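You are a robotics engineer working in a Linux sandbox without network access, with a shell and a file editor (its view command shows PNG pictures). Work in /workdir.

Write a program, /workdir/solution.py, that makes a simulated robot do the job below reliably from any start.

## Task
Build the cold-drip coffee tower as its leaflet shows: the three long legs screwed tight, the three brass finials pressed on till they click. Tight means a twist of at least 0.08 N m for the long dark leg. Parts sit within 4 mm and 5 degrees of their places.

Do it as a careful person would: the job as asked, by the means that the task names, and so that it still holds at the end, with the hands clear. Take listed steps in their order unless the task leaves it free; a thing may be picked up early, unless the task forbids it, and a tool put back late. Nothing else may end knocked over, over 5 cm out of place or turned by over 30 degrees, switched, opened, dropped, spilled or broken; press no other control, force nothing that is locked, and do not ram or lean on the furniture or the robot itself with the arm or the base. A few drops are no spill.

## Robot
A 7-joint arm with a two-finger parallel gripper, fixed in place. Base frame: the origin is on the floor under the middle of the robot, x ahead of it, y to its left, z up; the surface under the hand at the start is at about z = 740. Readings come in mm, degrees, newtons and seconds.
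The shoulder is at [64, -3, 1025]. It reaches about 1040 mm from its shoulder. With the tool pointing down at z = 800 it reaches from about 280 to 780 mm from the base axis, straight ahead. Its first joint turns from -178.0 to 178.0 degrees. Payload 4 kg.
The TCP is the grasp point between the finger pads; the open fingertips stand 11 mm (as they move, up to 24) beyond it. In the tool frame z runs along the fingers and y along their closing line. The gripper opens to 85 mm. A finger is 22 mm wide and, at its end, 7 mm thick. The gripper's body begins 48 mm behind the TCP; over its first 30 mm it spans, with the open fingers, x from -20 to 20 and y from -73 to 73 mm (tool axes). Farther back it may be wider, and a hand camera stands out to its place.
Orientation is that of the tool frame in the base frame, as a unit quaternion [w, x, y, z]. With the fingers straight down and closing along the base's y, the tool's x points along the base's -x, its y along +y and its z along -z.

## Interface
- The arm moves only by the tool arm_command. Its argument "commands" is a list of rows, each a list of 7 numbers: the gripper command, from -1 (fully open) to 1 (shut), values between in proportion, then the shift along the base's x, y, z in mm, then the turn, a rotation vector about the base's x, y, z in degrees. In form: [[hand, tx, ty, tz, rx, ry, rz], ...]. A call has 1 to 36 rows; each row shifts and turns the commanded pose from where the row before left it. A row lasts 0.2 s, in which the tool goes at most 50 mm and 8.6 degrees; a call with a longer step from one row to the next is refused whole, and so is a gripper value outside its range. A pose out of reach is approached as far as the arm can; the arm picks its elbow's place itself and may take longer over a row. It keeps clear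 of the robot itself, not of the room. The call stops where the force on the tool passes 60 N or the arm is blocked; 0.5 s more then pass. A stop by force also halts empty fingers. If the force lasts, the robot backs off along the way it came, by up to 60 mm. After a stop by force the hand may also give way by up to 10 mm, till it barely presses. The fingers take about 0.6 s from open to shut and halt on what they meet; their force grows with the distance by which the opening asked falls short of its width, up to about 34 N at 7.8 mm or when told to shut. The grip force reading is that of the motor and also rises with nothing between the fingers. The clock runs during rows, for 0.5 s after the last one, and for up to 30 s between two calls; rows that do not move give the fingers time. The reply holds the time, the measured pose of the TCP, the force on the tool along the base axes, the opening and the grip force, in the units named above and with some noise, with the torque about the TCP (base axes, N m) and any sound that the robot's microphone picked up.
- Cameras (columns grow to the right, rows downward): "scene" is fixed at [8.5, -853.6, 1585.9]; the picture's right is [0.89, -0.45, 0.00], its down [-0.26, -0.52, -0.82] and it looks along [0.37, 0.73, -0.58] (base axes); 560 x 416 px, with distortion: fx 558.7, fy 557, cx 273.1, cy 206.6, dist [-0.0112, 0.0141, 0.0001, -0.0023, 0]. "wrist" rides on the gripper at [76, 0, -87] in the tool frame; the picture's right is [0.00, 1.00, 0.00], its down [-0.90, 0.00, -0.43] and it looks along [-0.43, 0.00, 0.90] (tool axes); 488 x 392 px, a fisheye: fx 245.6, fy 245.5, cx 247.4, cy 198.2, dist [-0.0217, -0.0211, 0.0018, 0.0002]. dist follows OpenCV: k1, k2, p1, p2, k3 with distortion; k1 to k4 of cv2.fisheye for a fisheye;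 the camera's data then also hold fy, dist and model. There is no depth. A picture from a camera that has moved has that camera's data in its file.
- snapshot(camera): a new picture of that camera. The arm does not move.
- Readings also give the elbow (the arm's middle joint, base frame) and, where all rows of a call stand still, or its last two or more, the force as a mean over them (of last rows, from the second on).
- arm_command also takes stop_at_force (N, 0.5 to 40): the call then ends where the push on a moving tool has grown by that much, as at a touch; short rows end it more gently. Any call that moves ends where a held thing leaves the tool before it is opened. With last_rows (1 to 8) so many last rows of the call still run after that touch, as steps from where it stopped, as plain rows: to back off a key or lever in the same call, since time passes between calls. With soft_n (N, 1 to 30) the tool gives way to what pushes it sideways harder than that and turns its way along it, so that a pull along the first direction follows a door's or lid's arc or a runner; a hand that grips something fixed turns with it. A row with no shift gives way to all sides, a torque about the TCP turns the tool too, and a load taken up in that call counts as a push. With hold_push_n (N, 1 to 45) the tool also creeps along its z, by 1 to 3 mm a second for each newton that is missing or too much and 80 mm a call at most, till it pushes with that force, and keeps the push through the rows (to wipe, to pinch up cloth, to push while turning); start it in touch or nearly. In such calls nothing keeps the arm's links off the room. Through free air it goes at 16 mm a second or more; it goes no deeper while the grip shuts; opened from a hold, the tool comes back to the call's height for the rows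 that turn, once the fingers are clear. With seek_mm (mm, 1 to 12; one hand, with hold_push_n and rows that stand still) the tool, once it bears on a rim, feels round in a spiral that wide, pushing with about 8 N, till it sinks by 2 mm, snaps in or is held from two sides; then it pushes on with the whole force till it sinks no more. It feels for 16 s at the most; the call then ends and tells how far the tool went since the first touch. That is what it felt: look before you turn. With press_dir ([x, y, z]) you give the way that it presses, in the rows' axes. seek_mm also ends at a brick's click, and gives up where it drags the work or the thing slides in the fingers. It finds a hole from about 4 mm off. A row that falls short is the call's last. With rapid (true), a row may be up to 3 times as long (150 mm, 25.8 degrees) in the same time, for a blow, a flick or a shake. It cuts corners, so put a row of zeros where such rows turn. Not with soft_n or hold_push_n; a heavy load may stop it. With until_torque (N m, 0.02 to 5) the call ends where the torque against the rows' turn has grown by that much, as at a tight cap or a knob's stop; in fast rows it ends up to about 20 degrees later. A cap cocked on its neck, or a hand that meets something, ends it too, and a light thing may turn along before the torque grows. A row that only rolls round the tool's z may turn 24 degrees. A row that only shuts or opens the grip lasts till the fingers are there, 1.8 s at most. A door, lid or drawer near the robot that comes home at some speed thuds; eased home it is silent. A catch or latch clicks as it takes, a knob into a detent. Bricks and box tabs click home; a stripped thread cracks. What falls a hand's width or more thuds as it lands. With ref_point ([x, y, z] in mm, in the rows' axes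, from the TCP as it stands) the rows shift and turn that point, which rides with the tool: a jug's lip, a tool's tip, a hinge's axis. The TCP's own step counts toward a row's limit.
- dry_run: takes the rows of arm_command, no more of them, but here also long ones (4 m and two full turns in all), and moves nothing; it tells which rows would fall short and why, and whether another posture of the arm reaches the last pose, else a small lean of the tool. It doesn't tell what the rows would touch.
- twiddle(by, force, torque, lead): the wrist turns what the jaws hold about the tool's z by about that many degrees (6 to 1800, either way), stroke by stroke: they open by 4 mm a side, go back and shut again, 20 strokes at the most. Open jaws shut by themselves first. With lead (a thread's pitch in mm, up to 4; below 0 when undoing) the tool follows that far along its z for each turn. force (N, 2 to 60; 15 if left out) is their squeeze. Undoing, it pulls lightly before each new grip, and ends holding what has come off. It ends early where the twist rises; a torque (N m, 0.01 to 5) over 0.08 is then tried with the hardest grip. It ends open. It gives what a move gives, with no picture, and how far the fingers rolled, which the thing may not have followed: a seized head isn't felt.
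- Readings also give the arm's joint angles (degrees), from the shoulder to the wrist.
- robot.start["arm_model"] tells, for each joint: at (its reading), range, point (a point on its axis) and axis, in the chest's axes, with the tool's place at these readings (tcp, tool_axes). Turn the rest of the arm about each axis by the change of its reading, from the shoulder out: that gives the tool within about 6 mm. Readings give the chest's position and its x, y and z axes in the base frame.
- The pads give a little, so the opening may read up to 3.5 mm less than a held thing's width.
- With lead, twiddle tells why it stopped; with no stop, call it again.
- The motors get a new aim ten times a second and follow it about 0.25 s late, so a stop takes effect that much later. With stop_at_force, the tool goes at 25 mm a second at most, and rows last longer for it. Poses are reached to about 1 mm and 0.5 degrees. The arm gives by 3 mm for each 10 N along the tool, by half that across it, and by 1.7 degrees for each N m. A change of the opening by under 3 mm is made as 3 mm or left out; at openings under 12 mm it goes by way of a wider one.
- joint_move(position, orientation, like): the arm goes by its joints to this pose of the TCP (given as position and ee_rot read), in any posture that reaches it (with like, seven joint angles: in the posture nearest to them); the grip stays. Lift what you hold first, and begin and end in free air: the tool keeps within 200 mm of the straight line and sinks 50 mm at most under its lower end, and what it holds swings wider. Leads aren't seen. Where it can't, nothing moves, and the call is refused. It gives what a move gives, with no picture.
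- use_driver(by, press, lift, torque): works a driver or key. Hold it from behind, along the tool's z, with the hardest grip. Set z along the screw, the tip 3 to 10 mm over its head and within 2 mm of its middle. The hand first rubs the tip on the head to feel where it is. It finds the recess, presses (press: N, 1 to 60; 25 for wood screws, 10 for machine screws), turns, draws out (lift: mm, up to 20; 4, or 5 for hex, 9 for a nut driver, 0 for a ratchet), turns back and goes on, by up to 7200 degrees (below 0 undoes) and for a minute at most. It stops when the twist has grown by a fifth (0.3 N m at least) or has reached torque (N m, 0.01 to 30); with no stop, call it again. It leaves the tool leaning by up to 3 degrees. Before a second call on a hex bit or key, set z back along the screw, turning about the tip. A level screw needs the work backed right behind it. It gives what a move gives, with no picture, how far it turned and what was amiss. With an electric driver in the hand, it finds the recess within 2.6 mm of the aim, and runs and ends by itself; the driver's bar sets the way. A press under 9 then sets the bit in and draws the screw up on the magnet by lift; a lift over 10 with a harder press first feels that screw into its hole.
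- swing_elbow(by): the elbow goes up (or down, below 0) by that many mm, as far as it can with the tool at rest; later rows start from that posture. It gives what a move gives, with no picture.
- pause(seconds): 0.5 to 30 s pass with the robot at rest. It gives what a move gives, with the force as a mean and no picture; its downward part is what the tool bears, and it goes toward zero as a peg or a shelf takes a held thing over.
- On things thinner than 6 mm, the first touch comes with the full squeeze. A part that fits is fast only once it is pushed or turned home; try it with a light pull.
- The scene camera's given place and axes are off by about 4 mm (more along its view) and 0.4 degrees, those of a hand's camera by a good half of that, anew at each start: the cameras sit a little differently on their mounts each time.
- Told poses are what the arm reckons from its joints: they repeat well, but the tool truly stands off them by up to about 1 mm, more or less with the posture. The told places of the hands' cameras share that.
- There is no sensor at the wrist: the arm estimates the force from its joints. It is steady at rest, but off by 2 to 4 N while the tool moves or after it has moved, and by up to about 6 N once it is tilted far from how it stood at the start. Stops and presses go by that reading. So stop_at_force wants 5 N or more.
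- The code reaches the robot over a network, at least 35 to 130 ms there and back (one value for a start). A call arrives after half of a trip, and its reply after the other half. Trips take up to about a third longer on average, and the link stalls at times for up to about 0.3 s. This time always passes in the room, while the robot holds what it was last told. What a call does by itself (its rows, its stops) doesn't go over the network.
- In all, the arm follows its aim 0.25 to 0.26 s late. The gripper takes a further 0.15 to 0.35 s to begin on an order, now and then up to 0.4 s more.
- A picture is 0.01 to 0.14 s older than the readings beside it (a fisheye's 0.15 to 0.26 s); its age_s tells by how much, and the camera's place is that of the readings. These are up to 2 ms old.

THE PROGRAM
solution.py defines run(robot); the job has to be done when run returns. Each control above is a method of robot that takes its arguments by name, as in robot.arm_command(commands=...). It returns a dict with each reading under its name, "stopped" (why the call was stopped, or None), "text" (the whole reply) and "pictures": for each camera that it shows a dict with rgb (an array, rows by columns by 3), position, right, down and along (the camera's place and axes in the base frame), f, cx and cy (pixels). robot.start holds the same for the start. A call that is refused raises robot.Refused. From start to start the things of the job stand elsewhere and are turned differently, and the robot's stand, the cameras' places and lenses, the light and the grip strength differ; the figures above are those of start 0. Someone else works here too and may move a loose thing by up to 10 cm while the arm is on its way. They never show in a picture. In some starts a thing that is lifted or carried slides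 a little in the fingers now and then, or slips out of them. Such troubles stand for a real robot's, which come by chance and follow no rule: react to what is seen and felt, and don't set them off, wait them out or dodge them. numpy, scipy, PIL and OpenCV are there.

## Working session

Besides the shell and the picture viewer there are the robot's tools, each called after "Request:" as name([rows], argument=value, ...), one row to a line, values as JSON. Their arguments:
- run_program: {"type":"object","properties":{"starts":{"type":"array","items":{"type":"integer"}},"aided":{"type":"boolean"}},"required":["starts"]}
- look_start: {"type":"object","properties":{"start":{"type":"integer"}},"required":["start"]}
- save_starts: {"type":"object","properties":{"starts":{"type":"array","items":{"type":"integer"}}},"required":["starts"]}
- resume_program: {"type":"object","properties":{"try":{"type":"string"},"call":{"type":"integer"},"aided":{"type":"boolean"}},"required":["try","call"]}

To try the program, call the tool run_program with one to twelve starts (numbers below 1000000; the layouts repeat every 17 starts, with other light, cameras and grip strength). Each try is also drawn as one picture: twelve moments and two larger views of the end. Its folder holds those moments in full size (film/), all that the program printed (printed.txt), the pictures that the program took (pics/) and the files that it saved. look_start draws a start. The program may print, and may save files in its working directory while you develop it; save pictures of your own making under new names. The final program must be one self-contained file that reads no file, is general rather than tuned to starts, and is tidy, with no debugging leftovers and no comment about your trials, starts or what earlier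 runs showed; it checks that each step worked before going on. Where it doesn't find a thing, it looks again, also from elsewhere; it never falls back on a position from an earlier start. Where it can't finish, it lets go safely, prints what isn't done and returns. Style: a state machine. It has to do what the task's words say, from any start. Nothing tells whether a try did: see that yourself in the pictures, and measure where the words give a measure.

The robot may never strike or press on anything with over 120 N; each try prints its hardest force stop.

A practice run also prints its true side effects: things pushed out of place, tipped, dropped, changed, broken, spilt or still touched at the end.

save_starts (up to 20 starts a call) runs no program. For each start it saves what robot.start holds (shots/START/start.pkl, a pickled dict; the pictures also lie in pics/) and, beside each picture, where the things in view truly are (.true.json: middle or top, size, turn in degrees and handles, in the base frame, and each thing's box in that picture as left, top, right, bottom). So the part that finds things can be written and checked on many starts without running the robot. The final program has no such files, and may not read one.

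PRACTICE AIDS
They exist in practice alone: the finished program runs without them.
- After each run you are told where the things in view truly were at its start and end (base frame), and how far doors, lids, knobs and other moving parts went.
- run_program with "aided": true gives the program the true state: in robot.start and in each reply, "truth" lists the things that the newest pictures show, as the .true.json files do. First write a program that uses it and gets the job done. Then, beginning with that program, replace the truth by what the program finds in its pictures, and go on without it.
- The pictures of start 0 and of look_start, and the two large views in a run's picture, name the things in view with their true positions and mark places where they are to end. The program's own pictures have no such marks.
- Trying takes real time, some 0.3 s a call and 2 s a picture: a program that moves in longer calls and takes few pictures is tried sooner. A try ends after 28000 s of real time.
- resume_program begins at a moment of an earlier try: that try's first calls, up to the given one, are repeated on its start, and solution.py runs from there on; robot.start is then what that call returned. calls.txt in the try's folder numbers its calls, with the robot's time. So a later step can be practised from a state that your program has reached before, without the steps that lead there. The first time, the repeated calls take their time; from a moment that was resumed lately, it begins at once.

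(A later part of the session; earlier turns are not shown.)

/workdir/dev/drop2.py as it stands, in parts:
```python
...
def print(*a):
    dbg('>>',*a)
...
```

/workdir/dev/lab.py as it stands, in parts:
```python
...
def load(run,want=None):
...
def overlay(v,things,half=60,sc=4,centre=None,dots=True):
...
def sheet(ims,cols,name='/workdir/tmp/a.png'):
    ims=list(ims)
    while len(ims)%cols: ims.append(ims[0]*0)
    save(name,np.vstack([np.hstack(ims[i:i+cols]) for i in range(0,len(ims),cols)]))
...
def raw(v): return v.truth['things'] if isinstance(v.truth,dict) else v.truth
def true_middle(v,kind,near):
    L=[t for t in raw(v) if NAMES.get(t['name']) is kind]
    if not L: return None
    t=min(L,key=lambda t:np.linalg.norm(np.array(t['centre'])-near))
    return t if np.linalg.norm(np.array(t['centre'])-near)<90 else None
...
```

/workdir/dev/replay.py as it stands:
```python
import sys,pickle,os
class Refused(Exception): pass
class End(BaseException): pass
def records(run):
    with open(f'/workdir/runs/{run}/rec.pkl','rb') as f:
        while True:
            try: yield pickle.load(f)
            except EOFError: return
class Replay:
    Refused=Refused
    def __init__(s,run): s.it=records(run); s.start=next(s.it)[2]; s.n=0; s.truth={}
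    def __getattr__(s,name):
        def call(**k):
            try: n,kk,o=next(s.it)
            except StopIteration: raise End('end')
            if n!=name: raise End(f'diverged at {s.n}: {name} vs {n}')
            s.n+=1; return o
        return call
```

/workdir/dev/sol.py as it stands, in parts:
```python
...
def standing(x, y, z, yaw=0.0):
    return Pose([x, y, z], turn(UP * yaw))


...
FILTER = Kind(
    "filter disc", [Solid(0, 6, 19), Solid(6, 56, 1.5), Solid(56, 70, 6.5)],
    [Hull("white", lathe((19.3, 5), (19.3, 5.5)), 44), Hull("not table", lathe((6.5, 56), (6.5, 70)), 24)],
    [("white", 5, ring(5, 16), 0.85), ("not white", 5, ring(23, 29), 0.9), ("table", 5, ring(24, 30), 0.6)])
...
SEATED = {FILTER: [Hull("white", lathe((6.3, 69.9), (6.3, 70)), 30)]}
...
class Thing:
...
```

Request:
run_program(starts=[2,7,10,11,13,15], aided=true)

```text
start 2: the program ran to its end; ended at 3300 s after 1609 calls; force stops 0; side effects: none; picture: runs/027_start2/film.png
truly, at the start (base frame, mm): walnut plate middle [321.0, 504.0, 762.0], turned -88.0 degrees; walnut plate middle [491.0, 511.0, 762.0], turned -88.0 degrees; short black post middle [503.0, 36.0, 806.0], turned -85.0 degrees; short black post middle [508.0, -19.0, 806.0], turned -85.0 degrees; short black post middle [513.0, -73.0, 806.0], turned -85.0 degrees; red banded beaker middle [349.0, 135.0, 777.0], turned -174.0 degrees; red funnel lid middle [491.0, -185.0, 747.0], turned -5.0 degrees; green flanged cylinder middle [576.0, 379.0, 769.0], turned -114.0 degrees; stalked filter disc middle [326.0, -144.0, 775.0], turned 161.0 degrees; blue banded tank middle [307.0, 369.0, 780.0], turned 57.0 degrees; blue tank lid middle [732.0, -149.0, 747.0], turned -60.0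 degrees; valve pin middle [400.0, -22.0, 804.0], turned -118.0 degrees; long dark leg middle [573.0, 42.0, 824.0], turned -85.0 degrees; brass finial middle [414.0, 52.0, 750.0], turned 39.0 degrees; long dark leg middle [578.0, -12.0, 824.0], turned -85.0 degrees; brass finial middle [315.0, 274.0, 750.0], turned -146.0 degrees
truly, at the end (base frame, mm): walnut plate middle [486.0, 196.0, 975.0], turned -90.0 degrees; walnut plate middle [486.0, 196.0, 882.0], turned -90.0 degrees; short black post middle [532.0, 196.0, 938.0], turned -130.0 degrees; short black post middle [439.0, 256.0, 938.0], turned -125.0 degrees; short black post middle [439.0, 136.0, 938.0], turned -55.0 degrees; red banded beaker middle [473.0, 196.0, 800.0], turned 156.0 degrees; green flanged cylinder middle [475.0, 196.0, 895.0], turned -115.0 degrees; stalked filter disc middle [475.0, 197.0, 905.0], turned -139.0 degrees; blue banded tank middle [475.0, 196.0, 1003.0], turned 27.0 degrees; blue tank lid middle [475.0, 196.0, 1045.0], turned -20.0 degrees; valve pin middle [475.0, 195.0, 1017.0], turned -89.0 degrees; long dark leg middle [532.0, 196.0, 834.0], turned 1.0 degrees; brass finial middle [439.0, 136.0, 990.0], turned 68.0 degrees; long dark leg middle [439.0, 136.0, 834.0], turned -11.0 degrees; brass finial middle [439.0, 256.0, 990.0], turned 61.0 degrees; long dark leg middle [439.0, 256.0, 834.0], turned -55.0 degrees

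start 7: the program ran to its end; ended at 4425 s after 2173 calls; force stops 0; side effects: none; picture: runs/027_start7/film.png
truly, at the start (base frame, mm): walnut plate middle [428.0, 517.0, 762.0], turned -93.0 degrees; walnut plate middle [598.0, 508.0, 762.0], turned -93.0 degrees; short black post middle [524.0, 40.0, 806.0], turned -96.0 degrees; short black post middle [518.0, -15.0, 806.0], turned -96.0 degrees; short black post middle [512.0, -70.0, 806.0], turned -96.0 degrees; red banded beaker middle [632.0, 223.0, 777.0], turned -8.0 degrees; red funnel lid middle [430.0, -77.0, 747.0], turned 155.0 degrees; green flanged cylinder middle [383.0, 336.0, 769.0], turned 164.0 degrees; stalked filter disc middle [695.0, 5.0, 775.0], turned -104.0 degrees; blue banded tank middle [281.0, 386.0, 780.0], turned 122.0 degrees; blue tank lid middle [331.0, -63.0, 747.0], turned -11.0 degrees; valve pin middle [365.0, 23.0, 804.0], turned -100.0 degrees; long dark leg middle [594.0, 32.0, 824.0], turned -96.0 degrees; brass finial middle [503.0, -137.0, 750.0], turned -163.0 degrees; long dark leg middle [588.0, -22.0, 824.0], turned -96.0 degrees; brass finial middle [343.0, 212.0, 750.0], turned 43.0 degrees
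truly, at the end (base frame, mm): walnut plate middle [487.0, 196.0, 882.0], turned -90.0 degrees; walnut plate middle [487.0, 196.0, 975.0], turned -90.0 degrees; short black post middle [533.0, 196.0, 938.0], turned -138.0 degrees; short black post middle [440.0, 135.0, 938.0], turned -97.0 degrees; short black post middle [440.0, 255.0, 938.0], turned -49.0 degrees; red banded beaker middle [476.0, 195.0, 800.0], turned -101.0 degrees; green flanged cylinder middle [476.0, 195.0, 895.0], turned -164.0 degrees; stalked filter disc middle [476.0, 195.0, 905.0], turned -73.0 degrees; blue banded tank middle [477.0, 196.0, 1003.0], turned 108.0 degrees; blue tank lid middle [477.0, 196.0, 1045.0], turned 6.0 degrees; valve pin middle [522.0, 146.0, 985.0], turned 60.0 degrees; long dark leg middle [533.0, 195.0, 834.0], turned -140.0 degrees; brass finial middle [440.0, 135.0, 990.0], turned -84.0 degrees; long dark leg middle [440.0, 135.0, 834.0], turned -140.0 degrees; brass finial middle [533.0, 196.0, 990.0], turned -16.0 degrees; long dark leg middle [440.0, 255.0, 834.0], turned -36.0 degrees

start 10: the program ran to its end; ended at 2931 s after 1323 calls; force stops 0; side effects: none; picture: runs/027_start10/film.png
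truly, at the start (base frame, mm): walnut plate middle [507.0, 436.0, 762.0], turned -99.0 degrees; walnut plate middle [675.0, 410.0, 762.0], turned -99.0 degrees; short black post middle [660.0, -50.0, 806.0], turned -90.0 degrees; short black post middle [660.0, -105.0, 806.0], turned -90.0 degrees; short black post middle [660.0, -160.0, 806.0], turned -90.0 degrees; red banded beaker middle [680.0, 272.0, 777.0], turned -114.0 degrees; red funnel lid middle [827.0, -256.0, 747.0], turned 87.0 degrees; green flanged cylinder middle [494.0, 99.0, 769.0], turned -50.0 degrees; stalked filter disc middle [833.0, 15.0, 775.0], turned 110.0 degrees; blue banded tank middle [484.0, 1.0, 780.0], turned -134.0 degrees; blue tank lid middle [529.0, -300.0, 747.0], turned -13.0 degrees; valve pin middle [525.0, -103.0, 804.0], turned -104.0 degrees; long dark leg middle [730.0, -50.0, 824.0], turned -90.0 degrees; brass finial middle [536.0, -214.0, 750.0], turned -85.0 degrees; long dark leg middle [730.0, -105.0, 824.0], turned -90.0 degrees; brass finial middle [696.0, -248.0, 750.0], turned 125.0 degrees
truly, at the end (base frame, mm): walnut plate middle [507.0, 436.0, 762.0], turned -99.0 degrees; walnut plate middle [637.0, 95.0, 882.0], turned -90.0 degrees; short black post middle [660.0, -50.0, 806.0], turned -90.0 degrees; short black post middle [660.0, -105.0, 806.0], turned -90.0 degrees; short black post middle [660.0, -160.0, 806.0], turned -90.0 degrees; red banded beaker middle [626.0, 95.0, 800.0], turned 126.0 degrees; green flanged cylinder middle [626.0, 94.0, 895.0], turned -94.0 degrees; stalked filter disc middle [627.0, 94.0, 905.0], turned 128.0 degrees; blue banded tank middle [484.0, 1.0, 780.0], turned -134.0 degrees; blue tank lid middle [529.0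, -300.0, 747.0], turned -13.0 degrees; valve pin middle [525.0, -103.0, 804.0], turned -104.0 degrees; long dark leg middle [683.0, 95.0, 834.0], turned -12.0 degrees; brass finial middle [536.0, -214.0, 750.0], turned -85.0 degrees; long dark leg middle [591.0, 35.0, 834.0], turned -45.0 degrees; brass finial middle [696.0, -248.0, 750.0], turned 125.0 degrees; long dark leg middle [590.0, 155.0, 834.0], turned -65.0 degrees

start 11: the program ran to its end; ended at 3089 s after 1567 calls; force stops 12, the hardest at 77 N; side effects: none; picture: runs/027_start11/film.png
truly, at the start (base frame, mm): walnut plate middle [692.0, 120.0, 762.0], turned -125.0 degrees; walnut plate middle [831.0, 22.0, 762.0], turned -125.0 degrees; short black post middle [506.0, -280.0, 806.0], turned -135.0 degrees; short black post middle [468.0, -319.0, 806.0], turned -135.0 degrees; short black post middle [429.0, -358.0, 806.0], turned -135.0 degrees; red banded beaker middle [710.0, -248.0, 777.0], turned -44.0 degrees; red funnel lid middle [652.0, -477.0, 747.0], turned -88.0 degrees; green flanged cylinder middle [721.0, -77.0, 769.0], turned -157.0 degrees; stalked filter disc middle [390.0, -475.0, 775.0], turned 43.0 degrees; blue banded tank middle [420.0, -131.0, 780.0], turned 108.0 degrees; blue tank lid middle [263.0, -361.0, 747.0], turned -49.0 degrees; valve pin middle [371.0, -225.0, 804.0], turned -118.0 degrees; long dark leg middle [556.0, -329.0, 824.0], turned -135.0 degrees; brass finial middle [301.0, -168.0, 750.0], turned -4.0 degrees; long dark leg middle [517.0, -368.0, 824.0], turned -135.0 degrees; brass finial middle [619.0, -30.0, 750.0], turned -73.0 degrees
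truly, at the end (base frame, mm): walnut plate middle [588.0, -171.0, 882.0], turned -134.0 degrees; walnut plate middle [546.0, 45.0, 779.0], turned -68.0 degrees; short black post middle [597.0, -95.0, 938.0], turned -36.0 degrees; short black post middle [535.0, -44.0, 749.0], turned -32.0 degrees; short black post middle [509.0, -42.0, 781.0], turned -51.0 degrees; red banded beaker middle [580.0, -162.0, 800.0], turned 166.0 degrees; red funnel lid middle [579.0, -161.0, 839.0], turned -29.0 degrees; green flanged cylinder middle [579.0, -164.0, 895.0], turned -174.0 degrees; stalked filter disc middle [579.0, -163.0, 905.0], turned 73.0 degrees; blue banded tank middle [420.0, -131.0, 780.0], turned 108.0 degrees; blue tank lid middle [263.0, -361.0, 747.0], turned -49.0 degrees; valve pin middle [371.0, -226.0, 805.0], turned -118.0 degrees; long dark leg middle [621.0, -203.0, 834.0], turned 88.0 degrees; brass finial middle [675.0, 50.0, 749.0], turned 91.0 degrees; long dark leg middle [513.0, -180.0, 834.0], turned -164.0 degrees; long dark leg middle [597.0, -95.0, 834.0], turned -105.0 degrees

start 13: the program ran to its end; ended at 3188 s after 1526 calls; force stops 0; side effects: none; picture: runs/027_start13/film.png
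truly, at the start (base frame, mm): walnut plate middle [423.0, 458.0, 762.0], turned -88.0 degrees; walnut plate middle [593.0, 463.0, 762.0], turned -88.0 degrees; short black post middle [538.0, 2.0, 806.0], turned -85.0 degrees; short black post middle [543.0, -53.0, 806.0], turned -85.0 degrees; short black post middle [549.0, -107.0, 806.0], turned -85.0 degrees; red banded beaker middle [570.0, 314.0, 777.0], turned -40.0 degrees; red funnel lid middle [756.0, -85.0, 747.0], turned -83.0 degrees; green flanged cylinder middle [412.0, 290.0, 769.0], turned 90.0 degrees; stalked filter disc middle [488.0, -188.0, 775.0], turned -71.0 degrees; blue banded tank middle [394.0, 180.0, 780.0], turned -88.0 degrees; blue tank lid middle [417.0, -107.0, 747.0], turned -7.0 degrees; valve pin middle [382.0, 3.0, 804.0], turned -104.0 degrees; long dark leg middle [608.0, 9.0, 824.0], turned -85.0 degrees; brass finial middle [717.0, 59.0, 750.0], turned -152.0 degrees; long dark leg middle [613.0, -46.0, 824.0], turned -85.0 degrees; brass finial middle [451.0, 26.0, 750.0], turned 23.0 degrees
truly, at the end (base frame, mm): walnut plate middle [536.0, 146.0, 975.0], turned -90.0 degrees; walnut plate middle [537.0, 145.0, 882.0], turned -90.0 degrees; short black post middle [583.0, 145.0, 938.0], turned -10.0 degrees; short black post middle [490.0, 85.0, 938.0], turned -9.0 degrees; short black post middle [490.0, 205.0, 938.0], turned -40.0 degrees; red banded beaker middle [525.0, 145.0, 800.0], turned -70.0 degrees; red funnel lid middle [524.0, 145.0, 839.0], turned 172.0 degrees; green flanged cylinder middle [525.0, 145.0, 895.0], turned 22.0 degrees; stalked filter disc middle [525.0, 146.0, 905.0], turned -26.0 degrees; blue banded tank middle [524.0, 146.0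, 1003.0], turned 152.0 degrees; blue tank lid middle [524.0, 147.0, 1045.0], turned 140.0 degrees; valve pin middle [523.0, 147.0, 1017.0], turned -105.0 degrees; long dark leg middle [583.0, 145.0, 834.0], turned -9.0 degrees; brass finial middle [583.0, 145.0, 990.0], turned -137.0 degrees; long dark leg middle [490.0, 85.0, 834.0], turned 146.0 degrees; brass finial middle [490.0, 85.0, 990.0], turned 95.0 degrees

start 15: the program ran to its end; ended at 3924 s after 1957 calls; force stops 0; side effects: none; picture: runs/027_start15/film.png
truly, at the start (base frame, mm): walnut plate middle [465.0, 505.0, 762.0], turned -89.0 degrees; walnut plate middle [635.0, 508.0, 762.0], turned -89.0 degrees; short black post middle [595.0, 4.0, 806.0], turned -79.0 degrees; short black post middle [606.0, -50.0, 806.0], turned -79.0 degrees; short black post middle [617.0, -104.0, 806.0], turned -79.0 degrees; red banded beaker middle [480.0, 374.0, 777.0], turned 79.0 degrees; red funnel lid middle [508.0, -158.0, 747.0], turned -132.0 degrees; green flanged cylinder middle [399.0, 120.0, 769.0], turned -50.0 degrees; stalked filter disc middle [724.0, 163.0, 775.0], turned -105.0 degrees; blue banded tank middle [378.0, 334.0, 780.0], turned -29.0 degrees; blue tank lid middle [403.0, -77.0, 747.0], turned -40.0 degrees; valve pin middle [510.0, -64.0, 804.0], turned -104.0 degrees; long dark leg middle [664.0, 18.0, 824.0], turned -79.0 degrees; brass finial middle [437.0, -167.0, 750.0], turned 72.0 degrees; long dark leg middle [675.0, -36.0, 824.0], turned -79.0 degrees; brass finial middle [726.0, 82.0, 750.0], turned -121.0 degrees
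truly, at the end (base frame, mm): walnut plate middle [588.0, 195.0, 975.0], turned -90.0 degrees; walnut plate middle [588.0, 195.0, 882.0], turned -90.0 degrees; short black post middle [541.0, 135.0, 938.0], turned -19.0 degrees; short black post middle [541.0, 255.0, 938.0], turned -34.0 degrees; red banded beaker middle [576.0, 195.0, 800.0], turned 34.0 degrees; green flanged cylinder middle [577.0, 195.0, 895.0], turned -49.0 degrees; stalked filter disc middle [576.0, 195.0, 905.0], turned -79.0 degrees; blue banded tank middle [458.0, 267.0, 780.0], turned -145.0 degrees; blue tank lid middle [403.0, -77.0, 747.0], turned -40.0 degrees; valve pin middle [510.0, -64.0, 804.0], turned -104.0 degrees; brass finial middle [541.0, 255.0, 990.0], turned 30.0 degrees; long dark leg middle [541.0, 135.0, 834.0], turned -91.0 degrees; brass finial middle [634.0, 195.0, 990.0], turned -75.0 degrees; long dark leg middle [541.0, 255.0, 834.0], turned -34.0 degrees; brass finial middle [541.0, 135.0, 990.0], turned 54.0 degrees
```

```bash
cd /workdir; for s in 2 7 10 11 13 15; do echo == $s; grep -E '^>>|^DROP|^TODO|^real|Error' runs/027_start$s/log.txt | cut -c1-150 | uniq -c | cut -c5- ; done
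```

```text
== 2
  1 TODO [0, 5, 9, 14, 16]
  1 DROP 0 long leg from [569.   69.4 798. ] 
  1 >> trouble with part 1: dropped
  1 DROP 5 walnut plate from [484.2 483.2 829.7] 
  1 >> trouble with part 6: dropped
  1 DROP 9 short post from [475.   73.9 897.9] thud
  1 >> trouble with part 10: dropped
  1 >> trouble with part 10: the short post is not where it was
  1 DROP 14 brass finial from [325.7 274.3 849.3] snapthud
  1 >> trouble with part 15: dropped
  1 DROP 16 blue lid from [692.2 -39.8 784.6] 
  1 >> trouble with part 17: dropped
  1 >> trouble with part 17: the arm was stopped on its way: stopped in row 4: the held thing left the tool; the commanded pose is now the measured one
  1 >> the tower is built
  1 real 3257.99516415596 calls 1609 MB 556
== 7
  1 TODO [2, 3, 9, 13, 17]
  1 DROP 2 long leg from [553.8  73.4 793.2] 
  1 >> trouble with part 3: dropped
  1 DROP 3 red banded beaker from [561.  212.9 935.6] thud
  1 >> trouble with part 4: dropped
  1 >> trouble with part 7: the arm was stopped on its way: stopped in row 8: the held thing left the tool; the commanded pose is now the measured one
  1 DROP 9 short post from [490.7  56.9 858.4] 
  1 >> trouble with part 10: dropped
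  1 DROP 13 brass finial from [480.1  53.6 951.4] snapthud
  1 >> trouble with part 14: dropped
  1 >> trouble with part 16: the blue banded tank is not where it was
  1 DROP 17 valve pin from [ 449.6  132.7 1064.2] 
  1 >> trouble with part 18: dropped
  1 >> trouble with part 18: the fingers did not close on the valve pin
  1 >> trouble with part 18: the arm was stopped on its way: stopped in row 3: the held thing left the tool; the commanded pose is now the measured one
  3 >> trouble with part 18: the fingers did not close on the valve pin
  1 >> trouble with part 18: the arm was stopped on its way: stopped in row 3: the held thing left the tool; the commanded pose is now the measured one
  1 >> trouble with part 18: the fingers did not close on the valve pin
  1 >> trouble with part 18: the arm was stopped on its way: stopped in row 3: the held thing left the tool; the commanded pose is now the measured one
  1 >> trouble with part 18: the fingers did not close on the valve pin
  1 >> trouble with part 18: the arm was stopped on its way: stopped in row 3: the held thing left the tool; the commanded pose is now the measured one
  1 >> trouble with part 18: the fingers did not close on the valve pin
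  1 >> trouble with part 18: the arm was stopped on its way: stopped in row 3: the held thing left the tool; the commanded pose is now the measured one
  1 >> not done: valve pin
  1 real 4377.766797542572 calls 2173 MB 558
== 10
  1 TODO [2, 7, 10, 14, 17]
  1 DROP 2 long leg from [ 721.8 -111.6  798.1] 
  1 >> trouble with part 3: dropped
  1 >> trouble with part 8: the arm was stopped on its way: stopped in row 7: the held thing left the tool; the commanded pose is now the measured one
  1 >> trouble with part 8: the filter disc has slipped out of the fingers
  6 >> trouble with part 8: the filter disc is not where it was
  1 >> trouble with part 8: the fingers met something on their way to the filter disc
  1 >> trouble with part 8: the filter disc is not where it was
  1 >> trouble with part 8: the fingers met something on their way to the filter disc
  1 >> trouble with part 8: the filter disc is not where it was
  1 >> trouble with part 8: the fingers met something on their way to the filter disc
  1 >> not done: filter disc, short post, short post, short post, walnut plate, brass finial, brass finial, brass finial, blue banded tank, blue lid, valv
  1 real 2717.810608148575 calls 1323 MB 539
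== 11
  1 TODO [0, 5, 8, 14, 17]
  1 DROP 0 long leg from [ 591.3 -267.5  793.4] 
  1 >> trouble with part 1: dropped
  1 >> trouble with part 1: the arm was stopped on its way: stopped in row 7: the held thing left the tool; the commanded pose is now the measured one
  1 DROP 5 walnut plate from [675.9  74.2 822.2] 
  1 >> trouble with part 6: dropped
  1 >> trouble with part 8: the arm was stopped on its way: stopped in row 14: the held thing left the tool; the commanded pose is now the measured one
  1 DROP 8 short post from [ 574.8 -237.6  917.8] 
  1 >> trouble with part 9: dropped
  1 DROP 14 brass finial from [ 420.5 -202.9  952.3] snapthud
  1 >> trouble with part 15: dropped
  1 >> trouble with part 15: the tower is not where it was
  1 >> trouble with part 15: the arm was stopped on its way: stopped in row 36: the force on the tool passed its limit at 68 N (the readings are from afte
  1 >> trouble with part 15: the arm was stopped on its way: stopped in row 10: the force on the tool passed its limit at 72 N (the readings are from afte
  1 >> trouble with part 15: the arm was stopped on its way: stopped in row 11: the force on the tool passed its limit at 73 N (the readings are from afte
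  2 >> trouble with part 15: the arm was stopped on its way: stopped in row 11: the force on the tool passed its limit at 74 N (the readings are from afte
  1 >> trouble with part 15: the arm was stopped on its way: stopped in row 11: the force on the tool passed its limit at 76 N (the readings are from afte
  1 >> trouble with part 15: the arm was stopped on its way: stopped in row 11: the force on the tool passed its limit at 77 N (the readings are from afte
  4 >> trouble with part 15: the arm was stopped on its way: stopped in row 11: the force on the tool passed its limit at 74 N (the readings are from afte
  1 >> not done: brass finial, blue banded tank, blue lid, valve pin
  1 real 3120.7329382896423 calls 1567 MB 542
== 13
  1 TODO [1, 6, 11, 13, 16]
  1 DROP 1 long leg from [594.9 -22.1 797.5] 
  1 >> trouble with part 2: dropped
  1 DROP 6 green flanged cylinder from [507.8 174.2 935.4] 
  1 >> trouble with part 7: dropped
  1 >> trouble with part 7: the green flanged cylinder is not where it was
  1 DROP 11 walnut plate from [431.9 427.9 807.4] 
  1 >> trouble with part 12: dropped
  1 DROP 13 brass finial from [463.1  43.7 991.8] snapthud
  1 >> trouble with part 14: dropped
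  1 >> trouble with part 14: the brass finial is not where it was
  1 DROP 16 blue lid from [ 499.4   28.2 1031.2] thud
  1 >> trouble with part 17: dropped
  1 >> the tower is built
  1 real 3223.7839670181274 calls 1526 MB 564
== 15
  1 TODO [1, 7, 11, 14, 15]
  1 DROP 1 long leg from [619.3  54.5 785.2] 
  1 >> trouble with part 2: dropped
  2 >> trouble with part 2: the fingers met something on their way to the long leg
  1 >> trouble with part 5: the red funnel lid is not where it was
  1 DROP 7 filter disc from [628.1 187.9 955.6] 
  1 >> trouble with part 8: dropped
  1 DROP 11 walnut plate from [ 542.8  350.2 1021.3] thud
  1 >> trouble with part 12: dropped
  1 DROP 14 brass finial from [ 454.2 -148.4  794.1] snap
  1 >> trouble with part 15: dropped
  1 DROP 15 blue banded tank from [ 518.2  252.9 1031.4] snapthud
  1 >> trouble with part 16: dropped
 12 >> trouble with part 16: no blue banded tank is to be seen
  1 >> not done: blue banded tank, blue lid, valve pin
  1 real 4125.074274301529 calls 1957 MB 557
```

```bash
cd /workdir; f=runs/027_start10/log.txt; n=$(grep -n '\[7\] prepare' $f | head -1 | cut -d: -f1); tail -n +$n $f | cut -c1-190 | awk '!(/match/ && prev ~ /match/ && substr($0,1,26)==substr(prev,1,26)) {print} {prev=$0}' | head -90
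```

```text
#453 t=1096 [7] prepare filter disc [ 616.    83.1 1006.4] j 
    match filter disc 1 v 1 [ 0.3 -0.5  0. ] [0. 0. 0.] 68/68 -> [832.5  15.1 740. ]
    plan grip (0, 0, 63) yaw 0 lean 15 -> [624.9  94.7 870. ] tilt 0 yaw 15 lean 15 0.7s
#457 t=1104 [7] grasp filter disc [777.3  14.7 928.3] j 
    match filter disc 1 v 1 [ 0.2 -0.1  0. ] [0. 0. 0.] 64/68 -> [832.7  15.  740. ]
    #475 arm_command {} [827.2, 15.1, 843.3] F [-1.9, -0.2, 1.1] o 8.1 ['stopped in row 7: the held thing left the tool 
>> trouble with part 8: the arm was stopped on its way: stopped in row 7: the held thing left the tool; the commanded pose is now the measured one
#475 t=1125 [7] recover filter disc [827.2  15.1 843.3] j 
#477 t=1127 [7] search filter disc [827.1  14.8 893.1] j 
    identify filter disc from [839.9 -52.5 773.6] score 0.52 middle [842.9 -55.3 753.6] tilt 102 heading -81 0.6s true-est [-0.9 -1.7 -0.6] z [724.0, 782.0] tilt 101
    identify filter disc from [ 922.9 -300.5  773.6] score 0.33 middle [ 939.  -350.1  753.6] tilt 102 heading -100 0.6s true-est [-97.  293.1  -0.6] z [724.0, 782.0] tilt 101
    identify filter disc from [577.7 153.8 899.8] score 0.18 middle [634.9 112.7 911.4] tilt 133 heading -4 3.7s true-est [ 207.1 -169.7 -158.4] z [724.0, 782.0] tilt 101
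    loose 11 missing [] ['rack', 'stand', 'leaflet', 'shelf rest']
#487 t=1143 [7] prepare filter disc [790.  -29.  993.1] j 
    identify filter disc from [842.9 -55.3 753.6] score 0.58 middle [841.1 -55.7 753.6] tilt 102 heading -83 0.4s true-est [ 0.9 -1.3 -0.6] z [724.0, 782.0] tilt 101
    plan none
    plan none
    plan none
    plan none
    plan none
    plan none
    plan none
    plan none
    plan none
    plan none
    plan grip (0, 0, 36) yaw 94 lean -15 -> [530.1 265.6 748. ] tilt 102 yaw -18 lean -15 0.9s
#499 t=1183 [7] grasp filter disc [823.4 -43.8 856.7] j 
    match filter disc 1 v 1 [0.2 0.9 0. ] [0.  0.  0.7] 28/65 -> [836.6 -20.9 760.9]
#513 t=1205 [7] carry filter disc [836.2 -55.8 775.6] j [ 2 72  3 33 12 61 90]
    match filter disc 1 v 1 [-0.  -0.   0.6] [ 0.  0. -0.] 26/35 -> [563.5 257.2 797. ]
#518 t=1217 [7] put_down filter disc [529.5 271.2 811. ] j 
    #522 arm_command {'stop_at_force': 7.0} [529.5, 270.9, 775.9] F [-0.2, 0.5, 2.6] o 3.9 ["stopped in row 6: touch 
#522 t=1228 [7] release filter disc [529.5 270.9 775.9] j 
#525 t=1232 [7] prepare filter disc [529.7 270.4 820. ] j 
    identify filter disc from [530.1 265.6 753.6] score 0.40 middle [526.7 266.3 753.6] tilt 102 heading 166 0.4s true-est [ 1.3 -0.3 -0.6] z [724.0, 782.0] tilt 101
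    plan grip (0, 0, 63) yaw 166 lean -53 -> [530.1 265.6 744. ] tilt 0 yaw -60 lean 49 0.2s
#535 t=1254 [7] grasp filter disc [515.8 281.5 857.4] j 
    match filter disc 1 v 1 [ 1.4 -0.6  0. ] [ 0.   0.  -0.4] 38/68 -> [561.1 256.9 760.9]
#560 t=1282 [7] carry filter disc [490.  275.8 767. ] j [ 65  55   6 117  98  46   9]
    match filter disc 1 v 1 [ 0.  -0.   0.8] [ 0.  0. -0.] 7/20 -> [532.4 266.3 776.4]
#565 t=1296 [7] put_down filter disc [521.9 284.7 846.3] j 
    #569 arm_command {'stop_at_force': 7.0} [520.1, 283.1, 809.8] F [0.7, 0.9, 2.0] o 12.9 ["stopped in row 6: touch 
#569 t=1308 [7] release filter disc [520.1 283.1 809.8] j 
#572 t=1311 [7] prepare filter disc [519.3 283.6 845.8] j 
    identify filter disc from [530.1 265.6 775. ] score 0.59 middle [529.7 265.  775. ] tilt 0 heading 0 0.3s true-est [1.3 0.  0. ] z [740.0, 810.0] tilt 0
    plan grip (0, 0, 63) yaw 30 lean 0 -> [624.9  94.7 870. ] tilt 0 yaw 15 lean 0 0.9s
#583 t=1333 [7] grasp filter disc [514.8 280.9 878.4] j 
    match filter disc 1 v 1 [0.4 0.  0. ] [0. 0. 0.] 59/68 -> [530.1 265.  740. ]
#595 t=1350 [7] carry filter disc [529.8 265.  821.3] j [  9  50 -38  83  34  58 -24]
    match filter disc 1 v 1 [ 0.   0.  -1.5] [ 0.  0. -0.] 41/48 -> [625.   94.6 957.5]
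    match green flange 7 v 1 [ 0.1 -0.1  0. ] [0.  0.  0.1] 189/202 -> [624.9  94.6 866. ]
#599 t=1360 [7] seat filter disc [ 625.2   94.7 1040.3] j [ -6  43 -39  52  25  92  -8]
    #602 arm_command {'stop_at_force': 7.0} [625.4, 94.9, 956.3] F [-2.6, 1.0, 3.1] o 12.9 ["stopped in row 21: touch 
    #603 arm_command {'hold_push_n': 10} [625.4, 95.0, 956.2] F [-3.8, 0.7, 9.1] o 12.9 ['mean force: [-3.76, 0.68, 8.76]'] 
#605 t=1386 [7] probe filter disc [ 624.8   95.  1012.5] j 
    #618 arm_command {'stop_at_force': 7.0} [625.7, 87.7, 965.5] F [1.2, 0.9, 1.2] o 10.8 ["stopped in row 7: touch 
>> trouble with part 8: the filter disc has slipped out of the fingers
#618 t=1407 [7] recover filter disc [625.7  87.7 965.5] j 
#621 t=1411 [7] search filter disc [ 625.5   87.  1015.7] j 
    loose 11 missing [] ['rack', 'stand', 'leaflet', 'shelf rest']
#631 t=1430 [7] survey filter disc [ 623.4   84.9 1130.4] j 
    match green flange 7 v 11 [0.6 0.1 0. ] [ 0.   0.  -0.2] 2176/2751 -> [625.6  94.7 866. ]
    loose 11 missing [] ['shelf rest', 'rack', 'stand', 'leaflet']
#667 t=1472 [7] prepare filter disc [ 296.5 -507.3 1130.2] j 
    match filter disc 1 v 1 [3.2 0.6 0. ] [0. 0. 0.] 20/30 -> [628.2  95.2 870. ]
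    plan grip (0, 0, 63) yaw 15 lean 0 -> [625.6  94.7 870. ] tilt 0 yaw 15 lean 0 1.6s
#673 t=1494 [7] grasp filter disc [ 639.7   96.8 1067.7] j 
    match filter disc 1 v 1 [-1.  -3.5  0. ] [0. 0. 0.] 6/30 -> [627.2  91.6 870. ]
>> trouble with part 8: the filter disc is not where it was
#677 t=1501 [7] recover filter disc [628.3  94.6 978.6] j 
#679 t=1504 [7] search filter disc [ 628.5   94.8 1029.3] j 
    identify filter disc from [ 914.6 -303.5  773.6] score 0.31 middle [ 939.7 -350.   753.6] tilt 102 heading -94 0.4s true-est [-312.7  444.   151.4] z [870.0, 940.0] tilt 0
    identify filter disc from [ 935.7 -306.5  773.6] score 0.30 middle [ 941.  -350.2  753.6] tilt 102 heading -50 0.4s true-est [-314.   444.2  151.4] z [870.0, 940.0] tilt 0
    identify filter disc from [836.8 492.8 773.6] score 0.15 middle [826.2 445.7 775.2] tilt 162 heading -53 2.6s true-est [-199.2 -351.7  129.8] z [870.0, 940.0] tilt 0
    loose 11 missing [] ['shelf rest', 'rack', 'stand', 'leaflet']
#689 t=1523 [7] survey filter disc [ 627.3   84.6 1130.5] j 
    match green flange 7 v 11 [ 0. -0.  0.] [0. 0. 0.] 2199/2784 -> [625.6  94.7 866. ]
    identify filter disc from [501.7 514.5 773.6] score 0.30 middle [489.7 588.7 758.3] tilt 92 heading 88 8.0s true-est [ 137.3 -494.7  146.7] z [870.0, 940.0] tilt 0
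    identify filter disc from [482.9 530.3 753.6] score 0.40 middle [483.7 576.  779.8] tilt 102 heading 99 7.6s true-est [ 143.3 -482.   125.2] z [870.0, 940.0] tilt 0
    identify filter disc from [506.5 539.3 753.6] score 0.29 middle [499.6 588.8 757. ] tilt 93 heading 89 8.0s true-est [ 127.4 -494.8  148. ] z [870.0, 940.0] tilt 0
    loose 11 missing [] ['shelf rest', 'rack', 'stand', 'leaflet']
#725 t=1572 [7] prepare filter disc [ 296.3 -507.7 1130.4] j 
    identify filter disc from [483.7 576.  779.8] score 0.26 middle [488.1 586.8 753.6] tilt 102 heading 100 9.2s true-est [ 138.9 -492.8  151.4] z [870.0, 940.0] tilt 0
>> trouble with part 8: the filter disc is not where it was
#738 t=1640 [7] recover filter disc [463.6 584.4 883.1] j 
#740 t=1650 [7] search filter disc [463.4 584.1 924.3] j 
    identify filter disc from [482.3 525.5 753.6] score 0.32 middle [496.3 578.4 753.6] tilt 102 heading 75 7.3s true-est [ 130.7 -484.4  151.4] z [870.0, 940.0] tilt 0
    identify filter disc from [507.1 525.5 753.6] score 0.34 middle [490.7 579.  753.6] tilt 102 heading 107 7.3s true-est [ 136.3 -485.   151.4] z [870.0, 940.0] tilt 0
    identify filter disc from [810.8 480.9 773.6] score 0.13 middle [816.2 478.8 761.3] tilt 124 heading 90 2.7s true-est [-189.2 -384.8  143.7] z [870.0, 940.0] tilt 0
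    loose 11 missing [] ['shelf rest', 'rack', 'stand', 'leaflet']
```

```bash
cd /workdir/dev; cat > t40.py <<'E'
from lab import *
V=load('027_start10',lambda n,step,state,part: 590<n<690 and state in('grasp','carry','prepare','search'))
print({n:v.state for n,v in V.items()})
ims=[]
for n,v in V.items():
    t=true_middle(v,FILTER,np.array([626,94,950 if n<605 else 905.]))
    print(n,t and (t['centre'],t['tilt']),[ (x['centre'],x['tilt']) for x in raw(v) if 'cylinder' in x['name']])
    if t is None: continue
    th=Thing(replace(FILTER,outlines=SEATED[FILTER] if n>605 else FILTER.outlines),standing(*t['centre'][:2],t['centre'][2]-35))
    ims.append(overlay(v,[th],45,4))
sheet(ims[:8],4)
E
python t40.py
```

```text
{595: 'grasp', 599: 'carry', 625: 'search', 628: 'search', 631: 'search', 673: 'prepare', 677: 'grasp', 683: 'search', 686: 'search', 689: 'search'}
595 None [([626.0, 94.0, 895.0], 0)]
599 ([626.0, 94.0, 994.0], 0) [([626.0, 94.0, 895.0], 0)]
625 ([627.0, 94.0, 905.0], 0) [([626.0, 94.0, 895.0], 0)]
628 ([627.0, 94.0, 905.0], 0) [([626.0, 94.0, 895.0], 0)]
631 ([627.0, 94.0, 905.0], 0) [([626.0, 94.0, 895.0], 0)]
673 ([627.0, 94.0, 905.0], 0) [([626.0, 94.0, 895.0], 0)]
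677 ([627.0, 94.0, 905.0], 0) [([626.0, 94.0, 895.0], 0)]
683 ([627.0, 94.0, 905.0], 0) [([626.0, 94.0, 895.0], 0)]
686 ([627.0, 94.0, 905.0], 0) [([626.0, 94.0, 895.0], 0)]
689 ([627.0, 94.0, 905.0], 0) [([626.0, 94.0, 895.0], 0)]
```

View /workdir/tmp/a.png

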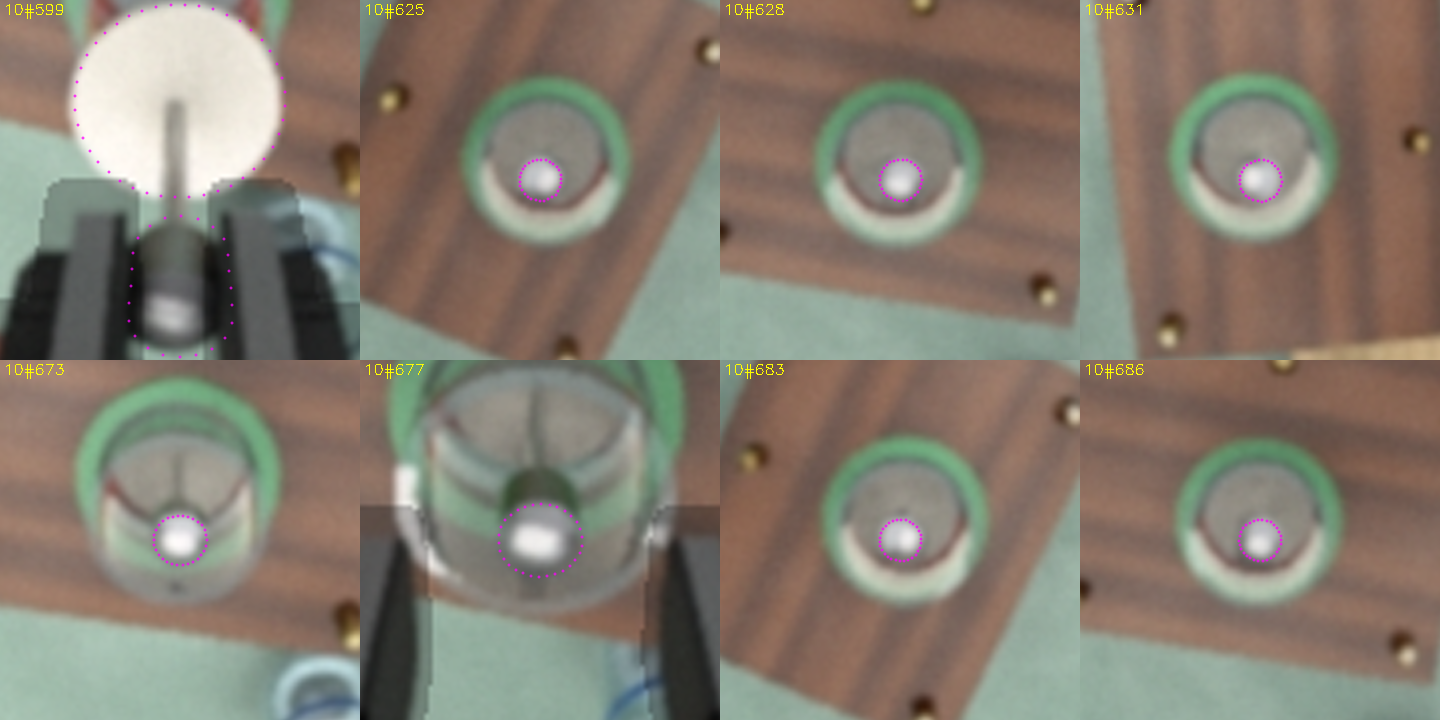

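```bash
cd /workdir; show(){ f=runs/027_start$1/log.txt; n=$(grep -n "$2" $f | head -1 | cut -d: -f1); tail -n +$n $f | cut -c1-175 | awk '!(/match/ && prev ~ /match/ && substr($0,1,26)==substr(prev,1,26)) {print} {prev=$0}' | head -$3; }; echo ==15; show 15 "DROP 15" 22; echo ==11; show 11 "DROP 14" 36; echo ==7; show 7 "DROP 17" 40
```

```text
==15
DROP 15 blue banded tank from [ 518.2  252.9 1031.4] snapthud
>> trouble with part 16: dropped
#1489 t=3018 [15] recover blue banded tank [ 517.5  252.9 1106.9] j 
#1491 t=3020 [15] search blue banded tank [ 517.4  252.3 1157.2] j 
    loose 2 missing ['blue banded tank'] ['shelf rest', 'rack', 'stand', 'leaflet']
#1501 t=3040 [15] survey blue banded tank [ 509.   288.5 1003.2] j 
    match brass finial 13 v 11 [0.4 0.9 0. ] [ 0.   0.  -0.2] 2370/3018 -> [541.6 255.9 979.5]
    identify blue banded tank from [524.3 208.6 790. ] score 0.04 middle [520.4 212.4 798.4] tilt 73 heading 3 12.4s true-est [-62.4  54.6 -18.4] z [740.0, 820.0] tilt 180
    identify blue banded tank from [575.1 269.1 790. ] score 0.06 middle [573.5 255.6 808.3] tilt 107 heading 180 9.8s true-est [-115.5   11.4  -28.3] z [740.0, 820.0] tilt 18
    identify blue banded tank from [521.1 215.1 790. ] score 0.03 middle [508.7 260.4 916.2] tilt 90 heading -39 12.0s true-est [ -50.7    6.6 -136.2] z [740.0, 820.0] tilt 18
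    loose 2 missing ['blue banded tank'] ['shelf rest', 'rack', 'stand', 'leaflet']
>> trouble with part 16: no blue banded tank is to be seen
#1537 t=3089 [15] recover  [ 296.  -507.1 1130.4] j 
#1539 t=3122 [15] survey  [ 295.7 -506.6 1179.7] j 
    match brass finial 13 v 11 [-0. -0.  0.] [0. 0. 0.] 2430/3003 -> [541.5 255.8 979.5]
    identify blue banded tank from [524.3 208.6 790. ] score 0.03 middle [528.  222.3 798.3] tilt 72 heading -17 14.9s true-est [-70.   44.7 -18.3] z [740.0, 820.0] tilt 180
    identify blue banded tank from [527.1 212.1 770. ] score 0.05 middle [517.9 255.7 804.4] tilt 73 heading 0 15.7s true-est [-59.9  11.3 -24.4] z [740.0, 820.0] tilt 180
    identify blue banded tank from [512.1 212.1 800. ] score 0.05 middle [480.8 208.4 922. ] tilt 72 heading -1 15.2s true-est [ -22.8   58.6 -142. ] z [740.0, 820.0] tilt 180
    loose 2 missing ['blue banded tank'] ['shelf rest', 'rack', 'stand', 'leaflet']
>> trouble with part 16: no blue banded tank is to be seen
#1575 t=3162 [15] recover  [ 296.7 -507.6 1130.2] j 
#1577 t=3194 [15] survey  [ 296.1 -507.5 1179.5] j 
==11
DROP 14 brass finial from [ 420.5 -202.9  952.3] snapthud
>> trouble with part 15: dropped
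#1474 t=2906 [14] recover brass finial [ 421.4 -204.5  980.4] j 
#1476 t=2908 [14] search brass finial [ 420.7 -204.8 1030.6] j 
    identify brass finial from [ 491.7 -229.   989.2] score 0.12 middle [ 506.3 -256.2  749.5] tilt 90 heading -45 1.9s true-est [  6.7  76.2 240.5] z [979.0, 1000.0] tilt 0
    identify brass finial from [ 485.7 -178.   989.2] score 0.30 middle [ 501.4 -201.4  896.1] tilt 91 heading 45 2.4s true-est [11.6 21.4 93.9] z [979.0, 1000.0] tilt 0
    identify brass finial from [ 465.2 -147.9  988.7] score 0.00 middle [ 400.1 -216.9  750. ] tilt 0 heading 0 1.5s true-est [112.9  36.9 240. ] z [979.0, 1000.0] tilt 0
    loose 4 missing [] ['shelf rest', 'rack', 'stand', 'leaflet']
#1486 t=2928 [14] prepare brass finial [ 446.  -176.7  972.5] j 
    identify brass finial from [ 501.4 -201.4  896.1] score 0.51 middle [ 513.5 -179.6  988.7] tilt 0 heading 0 4.0s true-est [-0.5 -0.4  1.3] z [979.0, 1000.0] tilt 0
    plan grip (0, 0, 9) yaw -0 lean 0 -> [597.3 -94.8 979.5] tilt 0 yaw -15 lean 0 6.9s
#1497 t=2965 [14] grasp brass finial [ 493.1 -248.5  964.3] j 
    match brass finial 1 v 1 [-1.7 -0.3  0. ] [0. 0. 0.] 22/22 -> [ 511.8 -179.9  978.7]
#1515 t=2998 [14] carry brass finial [ 511.5 -179.6 1005.5] j [-29  26 -11  80   5  74  18]
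    match brass finial 1 v 1 [ 0.   0.  -3.5] [0. 0. 0.] 8/17 -> [ 596.5  -94.9 1022.1]
    match brass finial 12 v 1 [-0.2  1.6  0. ] [ 0.   0.  -1.1] 49/297 -> [ 512.4 -178.1  979.5]
>> trouble with part 15: the tower is not where it was
#1519 t=3004 [14] recover brass finial [ 596.5  -95.  1052.4] j 
#1521 t=3007 [14] carry brass finial [ 596.1  -95.2 1062.5] j [-15  34 -10  57   5  89  -8]
    #1523 arm_command {} [522.3, -18.2, 841.5] F [-0.7, 0.7, 9.5] o 18.9 ['heard: pop, pop', 'stops so far: 1, the hardest at 68 N', 'stopped in row 36: the force on the tool 
>> trouble with part 15: the arm was stopped on its way: stopped in row 36: the force on the tool passed its limit at 68 N (the readings are from after the stop); the commande
#1523 t=3017 [14] recover brass finial [522.3 -18.2 841.5] j 
#1525 t=3019 [14] carry brass finial [520.9 -18.7 851.4] j [-27  35 -29 104  13  40  55]
    #1527 arm_command {} [526.6, -20.4, 843.4] F [-1.2, 0.9, 7.7] o 18.9 ['stops so far: 2, the hardest at 72 N', 'stopped in row 10: the force on the tool passed its limit at
>> trouble with part 15: the arm was stopped on its way: stopped in row 10: the force on the tool passed its limit at 72 N (the readings are from after the stop); the commande
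#1527 t=3024 [14] recover brass finial [526.6 -20.4 843.4] j 
#1529 t=3025 [14] carry brass finial [526.1 -20.4 851.4] j [-28  35 -29 104  13  39  55]
    #1531 arm_command {} [526.1, -18.5, 843.6] F [-0.5, -0.1, 9.0] o 18.9 ['stops so far: 3, the hardest at 73 N', 'stopped in row 11: the force on the tool passed its limit a
>> trouble with part 15: the arm was stopped on its way: stopped in row 11: the force on the tool passed its limit at 73 N (the readings are from after the stop); the commande
#1531 t=3030 [14] recover brass finial [526.1 -18.5 843.6] j 
#1533 t=3032 [14] carry brass finial [525.2 -18.7 853.8] j [-28  35 -29 104  13  39  55]
    #1535 arm_command {} [524.8, -18.1, 843.3] F [-2.9, 1.7, 9.9] o 18.9 ['stops so far: 4, the hardest at 74 N', 'stopped in row 11: the force on the tool passed its limit at
>> trouble with part 15: the arm was stopped on its way: stopped in row 11: the force on the tool passed its limit at 74 N (the readings are from after the stop); the commande
#1535 t=3037 [14] recover brass finial [524.8 -18.1 843.3] j 
#1537 t=3039 [14] carry brass finial [523.8 -18.  853.1] j [-28  35 -29 104  13  39  55]
    #1539 arm_command {} [524.0, -16.5, 843.4] F [-1.7, 1.9, 8.5] o 18.9 ['stops so far: 5, the hardest at 74 N', 'stopped in row 11: the force on the tool passed its limit at
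==7
DROP 17 valve pin from [ 449.6  132.7 1064.2] 
>> trouble with part 18: dropped
#1590 t=3274 [17] recover valve pin [ 449.8  132.8 1179.6] j 
#1592 t=3276 [17] search valve pin [ 449.3  132.5 1229. ] j 
    identify valve pin from [470.2 135.4 985.7] score 0.49 middle [477.2 126.8 985.7] tilt 86 heading 131 11.6s true-est [ 0.8  0.2 -2.7] z [966.0, 1001.0] tilt 82
    identify valve pin from [561.1  37.8 985.7] score 0.12 middle [577.5 126.6 999.2] tilt 102 heading -101 10.9s true-est [-99.5   0.4 -16.2] z [966.0, 1001.0] tilt 82
    identify valve pin from [546.6 266.2 985.7] score 0.29 middle [543.3 292.5 902.4] tilt 74 heading -15 9.4s true-est [ -65.3 -165.5   80.6] z [966.0, 1001.0] tilt 82
    loose 1 missing [] ['rack', 'stand', 'leaflet', 'shelf rest']
#1602 t=3299 [17] prepare valve pin [457.4  17.9 987.3] j 
    identify valve pin from [477.2 126.8 985.7] score 0.66 middle [477.8 127.2 984.1] tilt 83 heading 132 10.4s true-est [ 0.2 -0.2 -1.1] z [966.0, 1001.0] tilt 82
    plan none
    plan grip (0, 0, 50) yaw -48 lean -22 -> [645.  137.3 748. ] tilt 86 yaw 75 lean -19 2.5s
#1614 t=3359 [17] grasp valve pin [ 454.2  148.6 1103.6] j 
    match valve pin 1 v 1 [ 0.1 -0.   0. ] [0. 0. 0.] 47/65 -> [512.5  88.3 977.4]
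>> trouble with part 18: the fingers did not close on the valve pin
#1631 t=3402 [17] recover valve pin [ 480.3  123.8 1011. ] j 
    #1633 arm_command {} [479.6, 124.1, 1034.5] F [-0.2, 0.1, -0.5] o 0.0 ['stopped in row 3: the held thing left the tool 
>> trouble with part 18: the arm was stopped on its way: stopped in row 3: the held thing left the tool; the commanded pose is now the measured one
#1633 t=3403 [17] recover valve pin [ 479.6  124.1 1034.5] j 
#1635 t=3406 [17] search valve pin [ 479.6  123.7 1084.5] j 
    loose 1 missing [] ['rack', 'stand', 'leaflet', 'shelf rest']
#1645 t=3425 [17] survey valve pin [ 477.8  116.5 1210.4] j 
    match blue lid 10 v 11 [-0.2  0.3  0. ] [ 0.   0.  -0.4] 855/1431 -> [ 474.6  195.3 1037. ]
    loose 1 missing [] ['shelf rest', 'rack', 'stand', 'leaflet']
#1681 t=3469 [17] prepare valve pin [ 296.4 -507.6 1130.4] j 
    identify valve pin from [477.9 127.2 984.1] score 0.65 middle [477.5 127.6 983.9] tilt 82 heading 130 8.6s true-est [-0.5 -0.6 -0.9] z [966.0, 1001.0] tilt 82
    plan none
    plan grip (0, 0, 50) yaw -50 lean -8 -> [696.6 -34.4 748. ] tilt 86 yaw 45 lean -4 2.1s
#1693 t=3506 [17] grasp valve pin [ 454.9  149.1 1102.2] j 
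    match valve pin 1 v 1 [ 0.1 -0.8  0. ] [ 0.  0. -0.] 53/65 -> [511.3  87.1 977. ]
>> trouble with part 18: the fingers did not close on the valve pin
#1710 t=3546 [17] recover valve pin [ 479.5  124.7 1009.1] j 
#1712 t=3548 [17] search valve pin [ 479.5  124.5 1057.2] j 
    loose 1 missing [] ['shelf rest', 'rack', 'stand', 'leaflet']
#1722 t=3567 [17] survey valve pin [ 478.2  116.4 1209.3] j 
    match blue lid 10 v 11 [0.4 0.3 0. ] [0.  0.  0.1] 802/1432 -> [ 475.   195.6 1037. ]
    loose 1 missing [] ['shelf rest', 'rack', 'stand', 'leaflet']
#1758 t=3611 [17] prepare valve pin [ 296.7 -506.4 1130.4] j 
    identify valve pin from [477.6 126.8 983.9] score 0.67 middle [476.9 126.5 983.6] tilt 82 heading 126 8.5s true-est [ 0.1 -0.5 -0.6] z [965.0, 1001.0] tilt 82
    plan none
```

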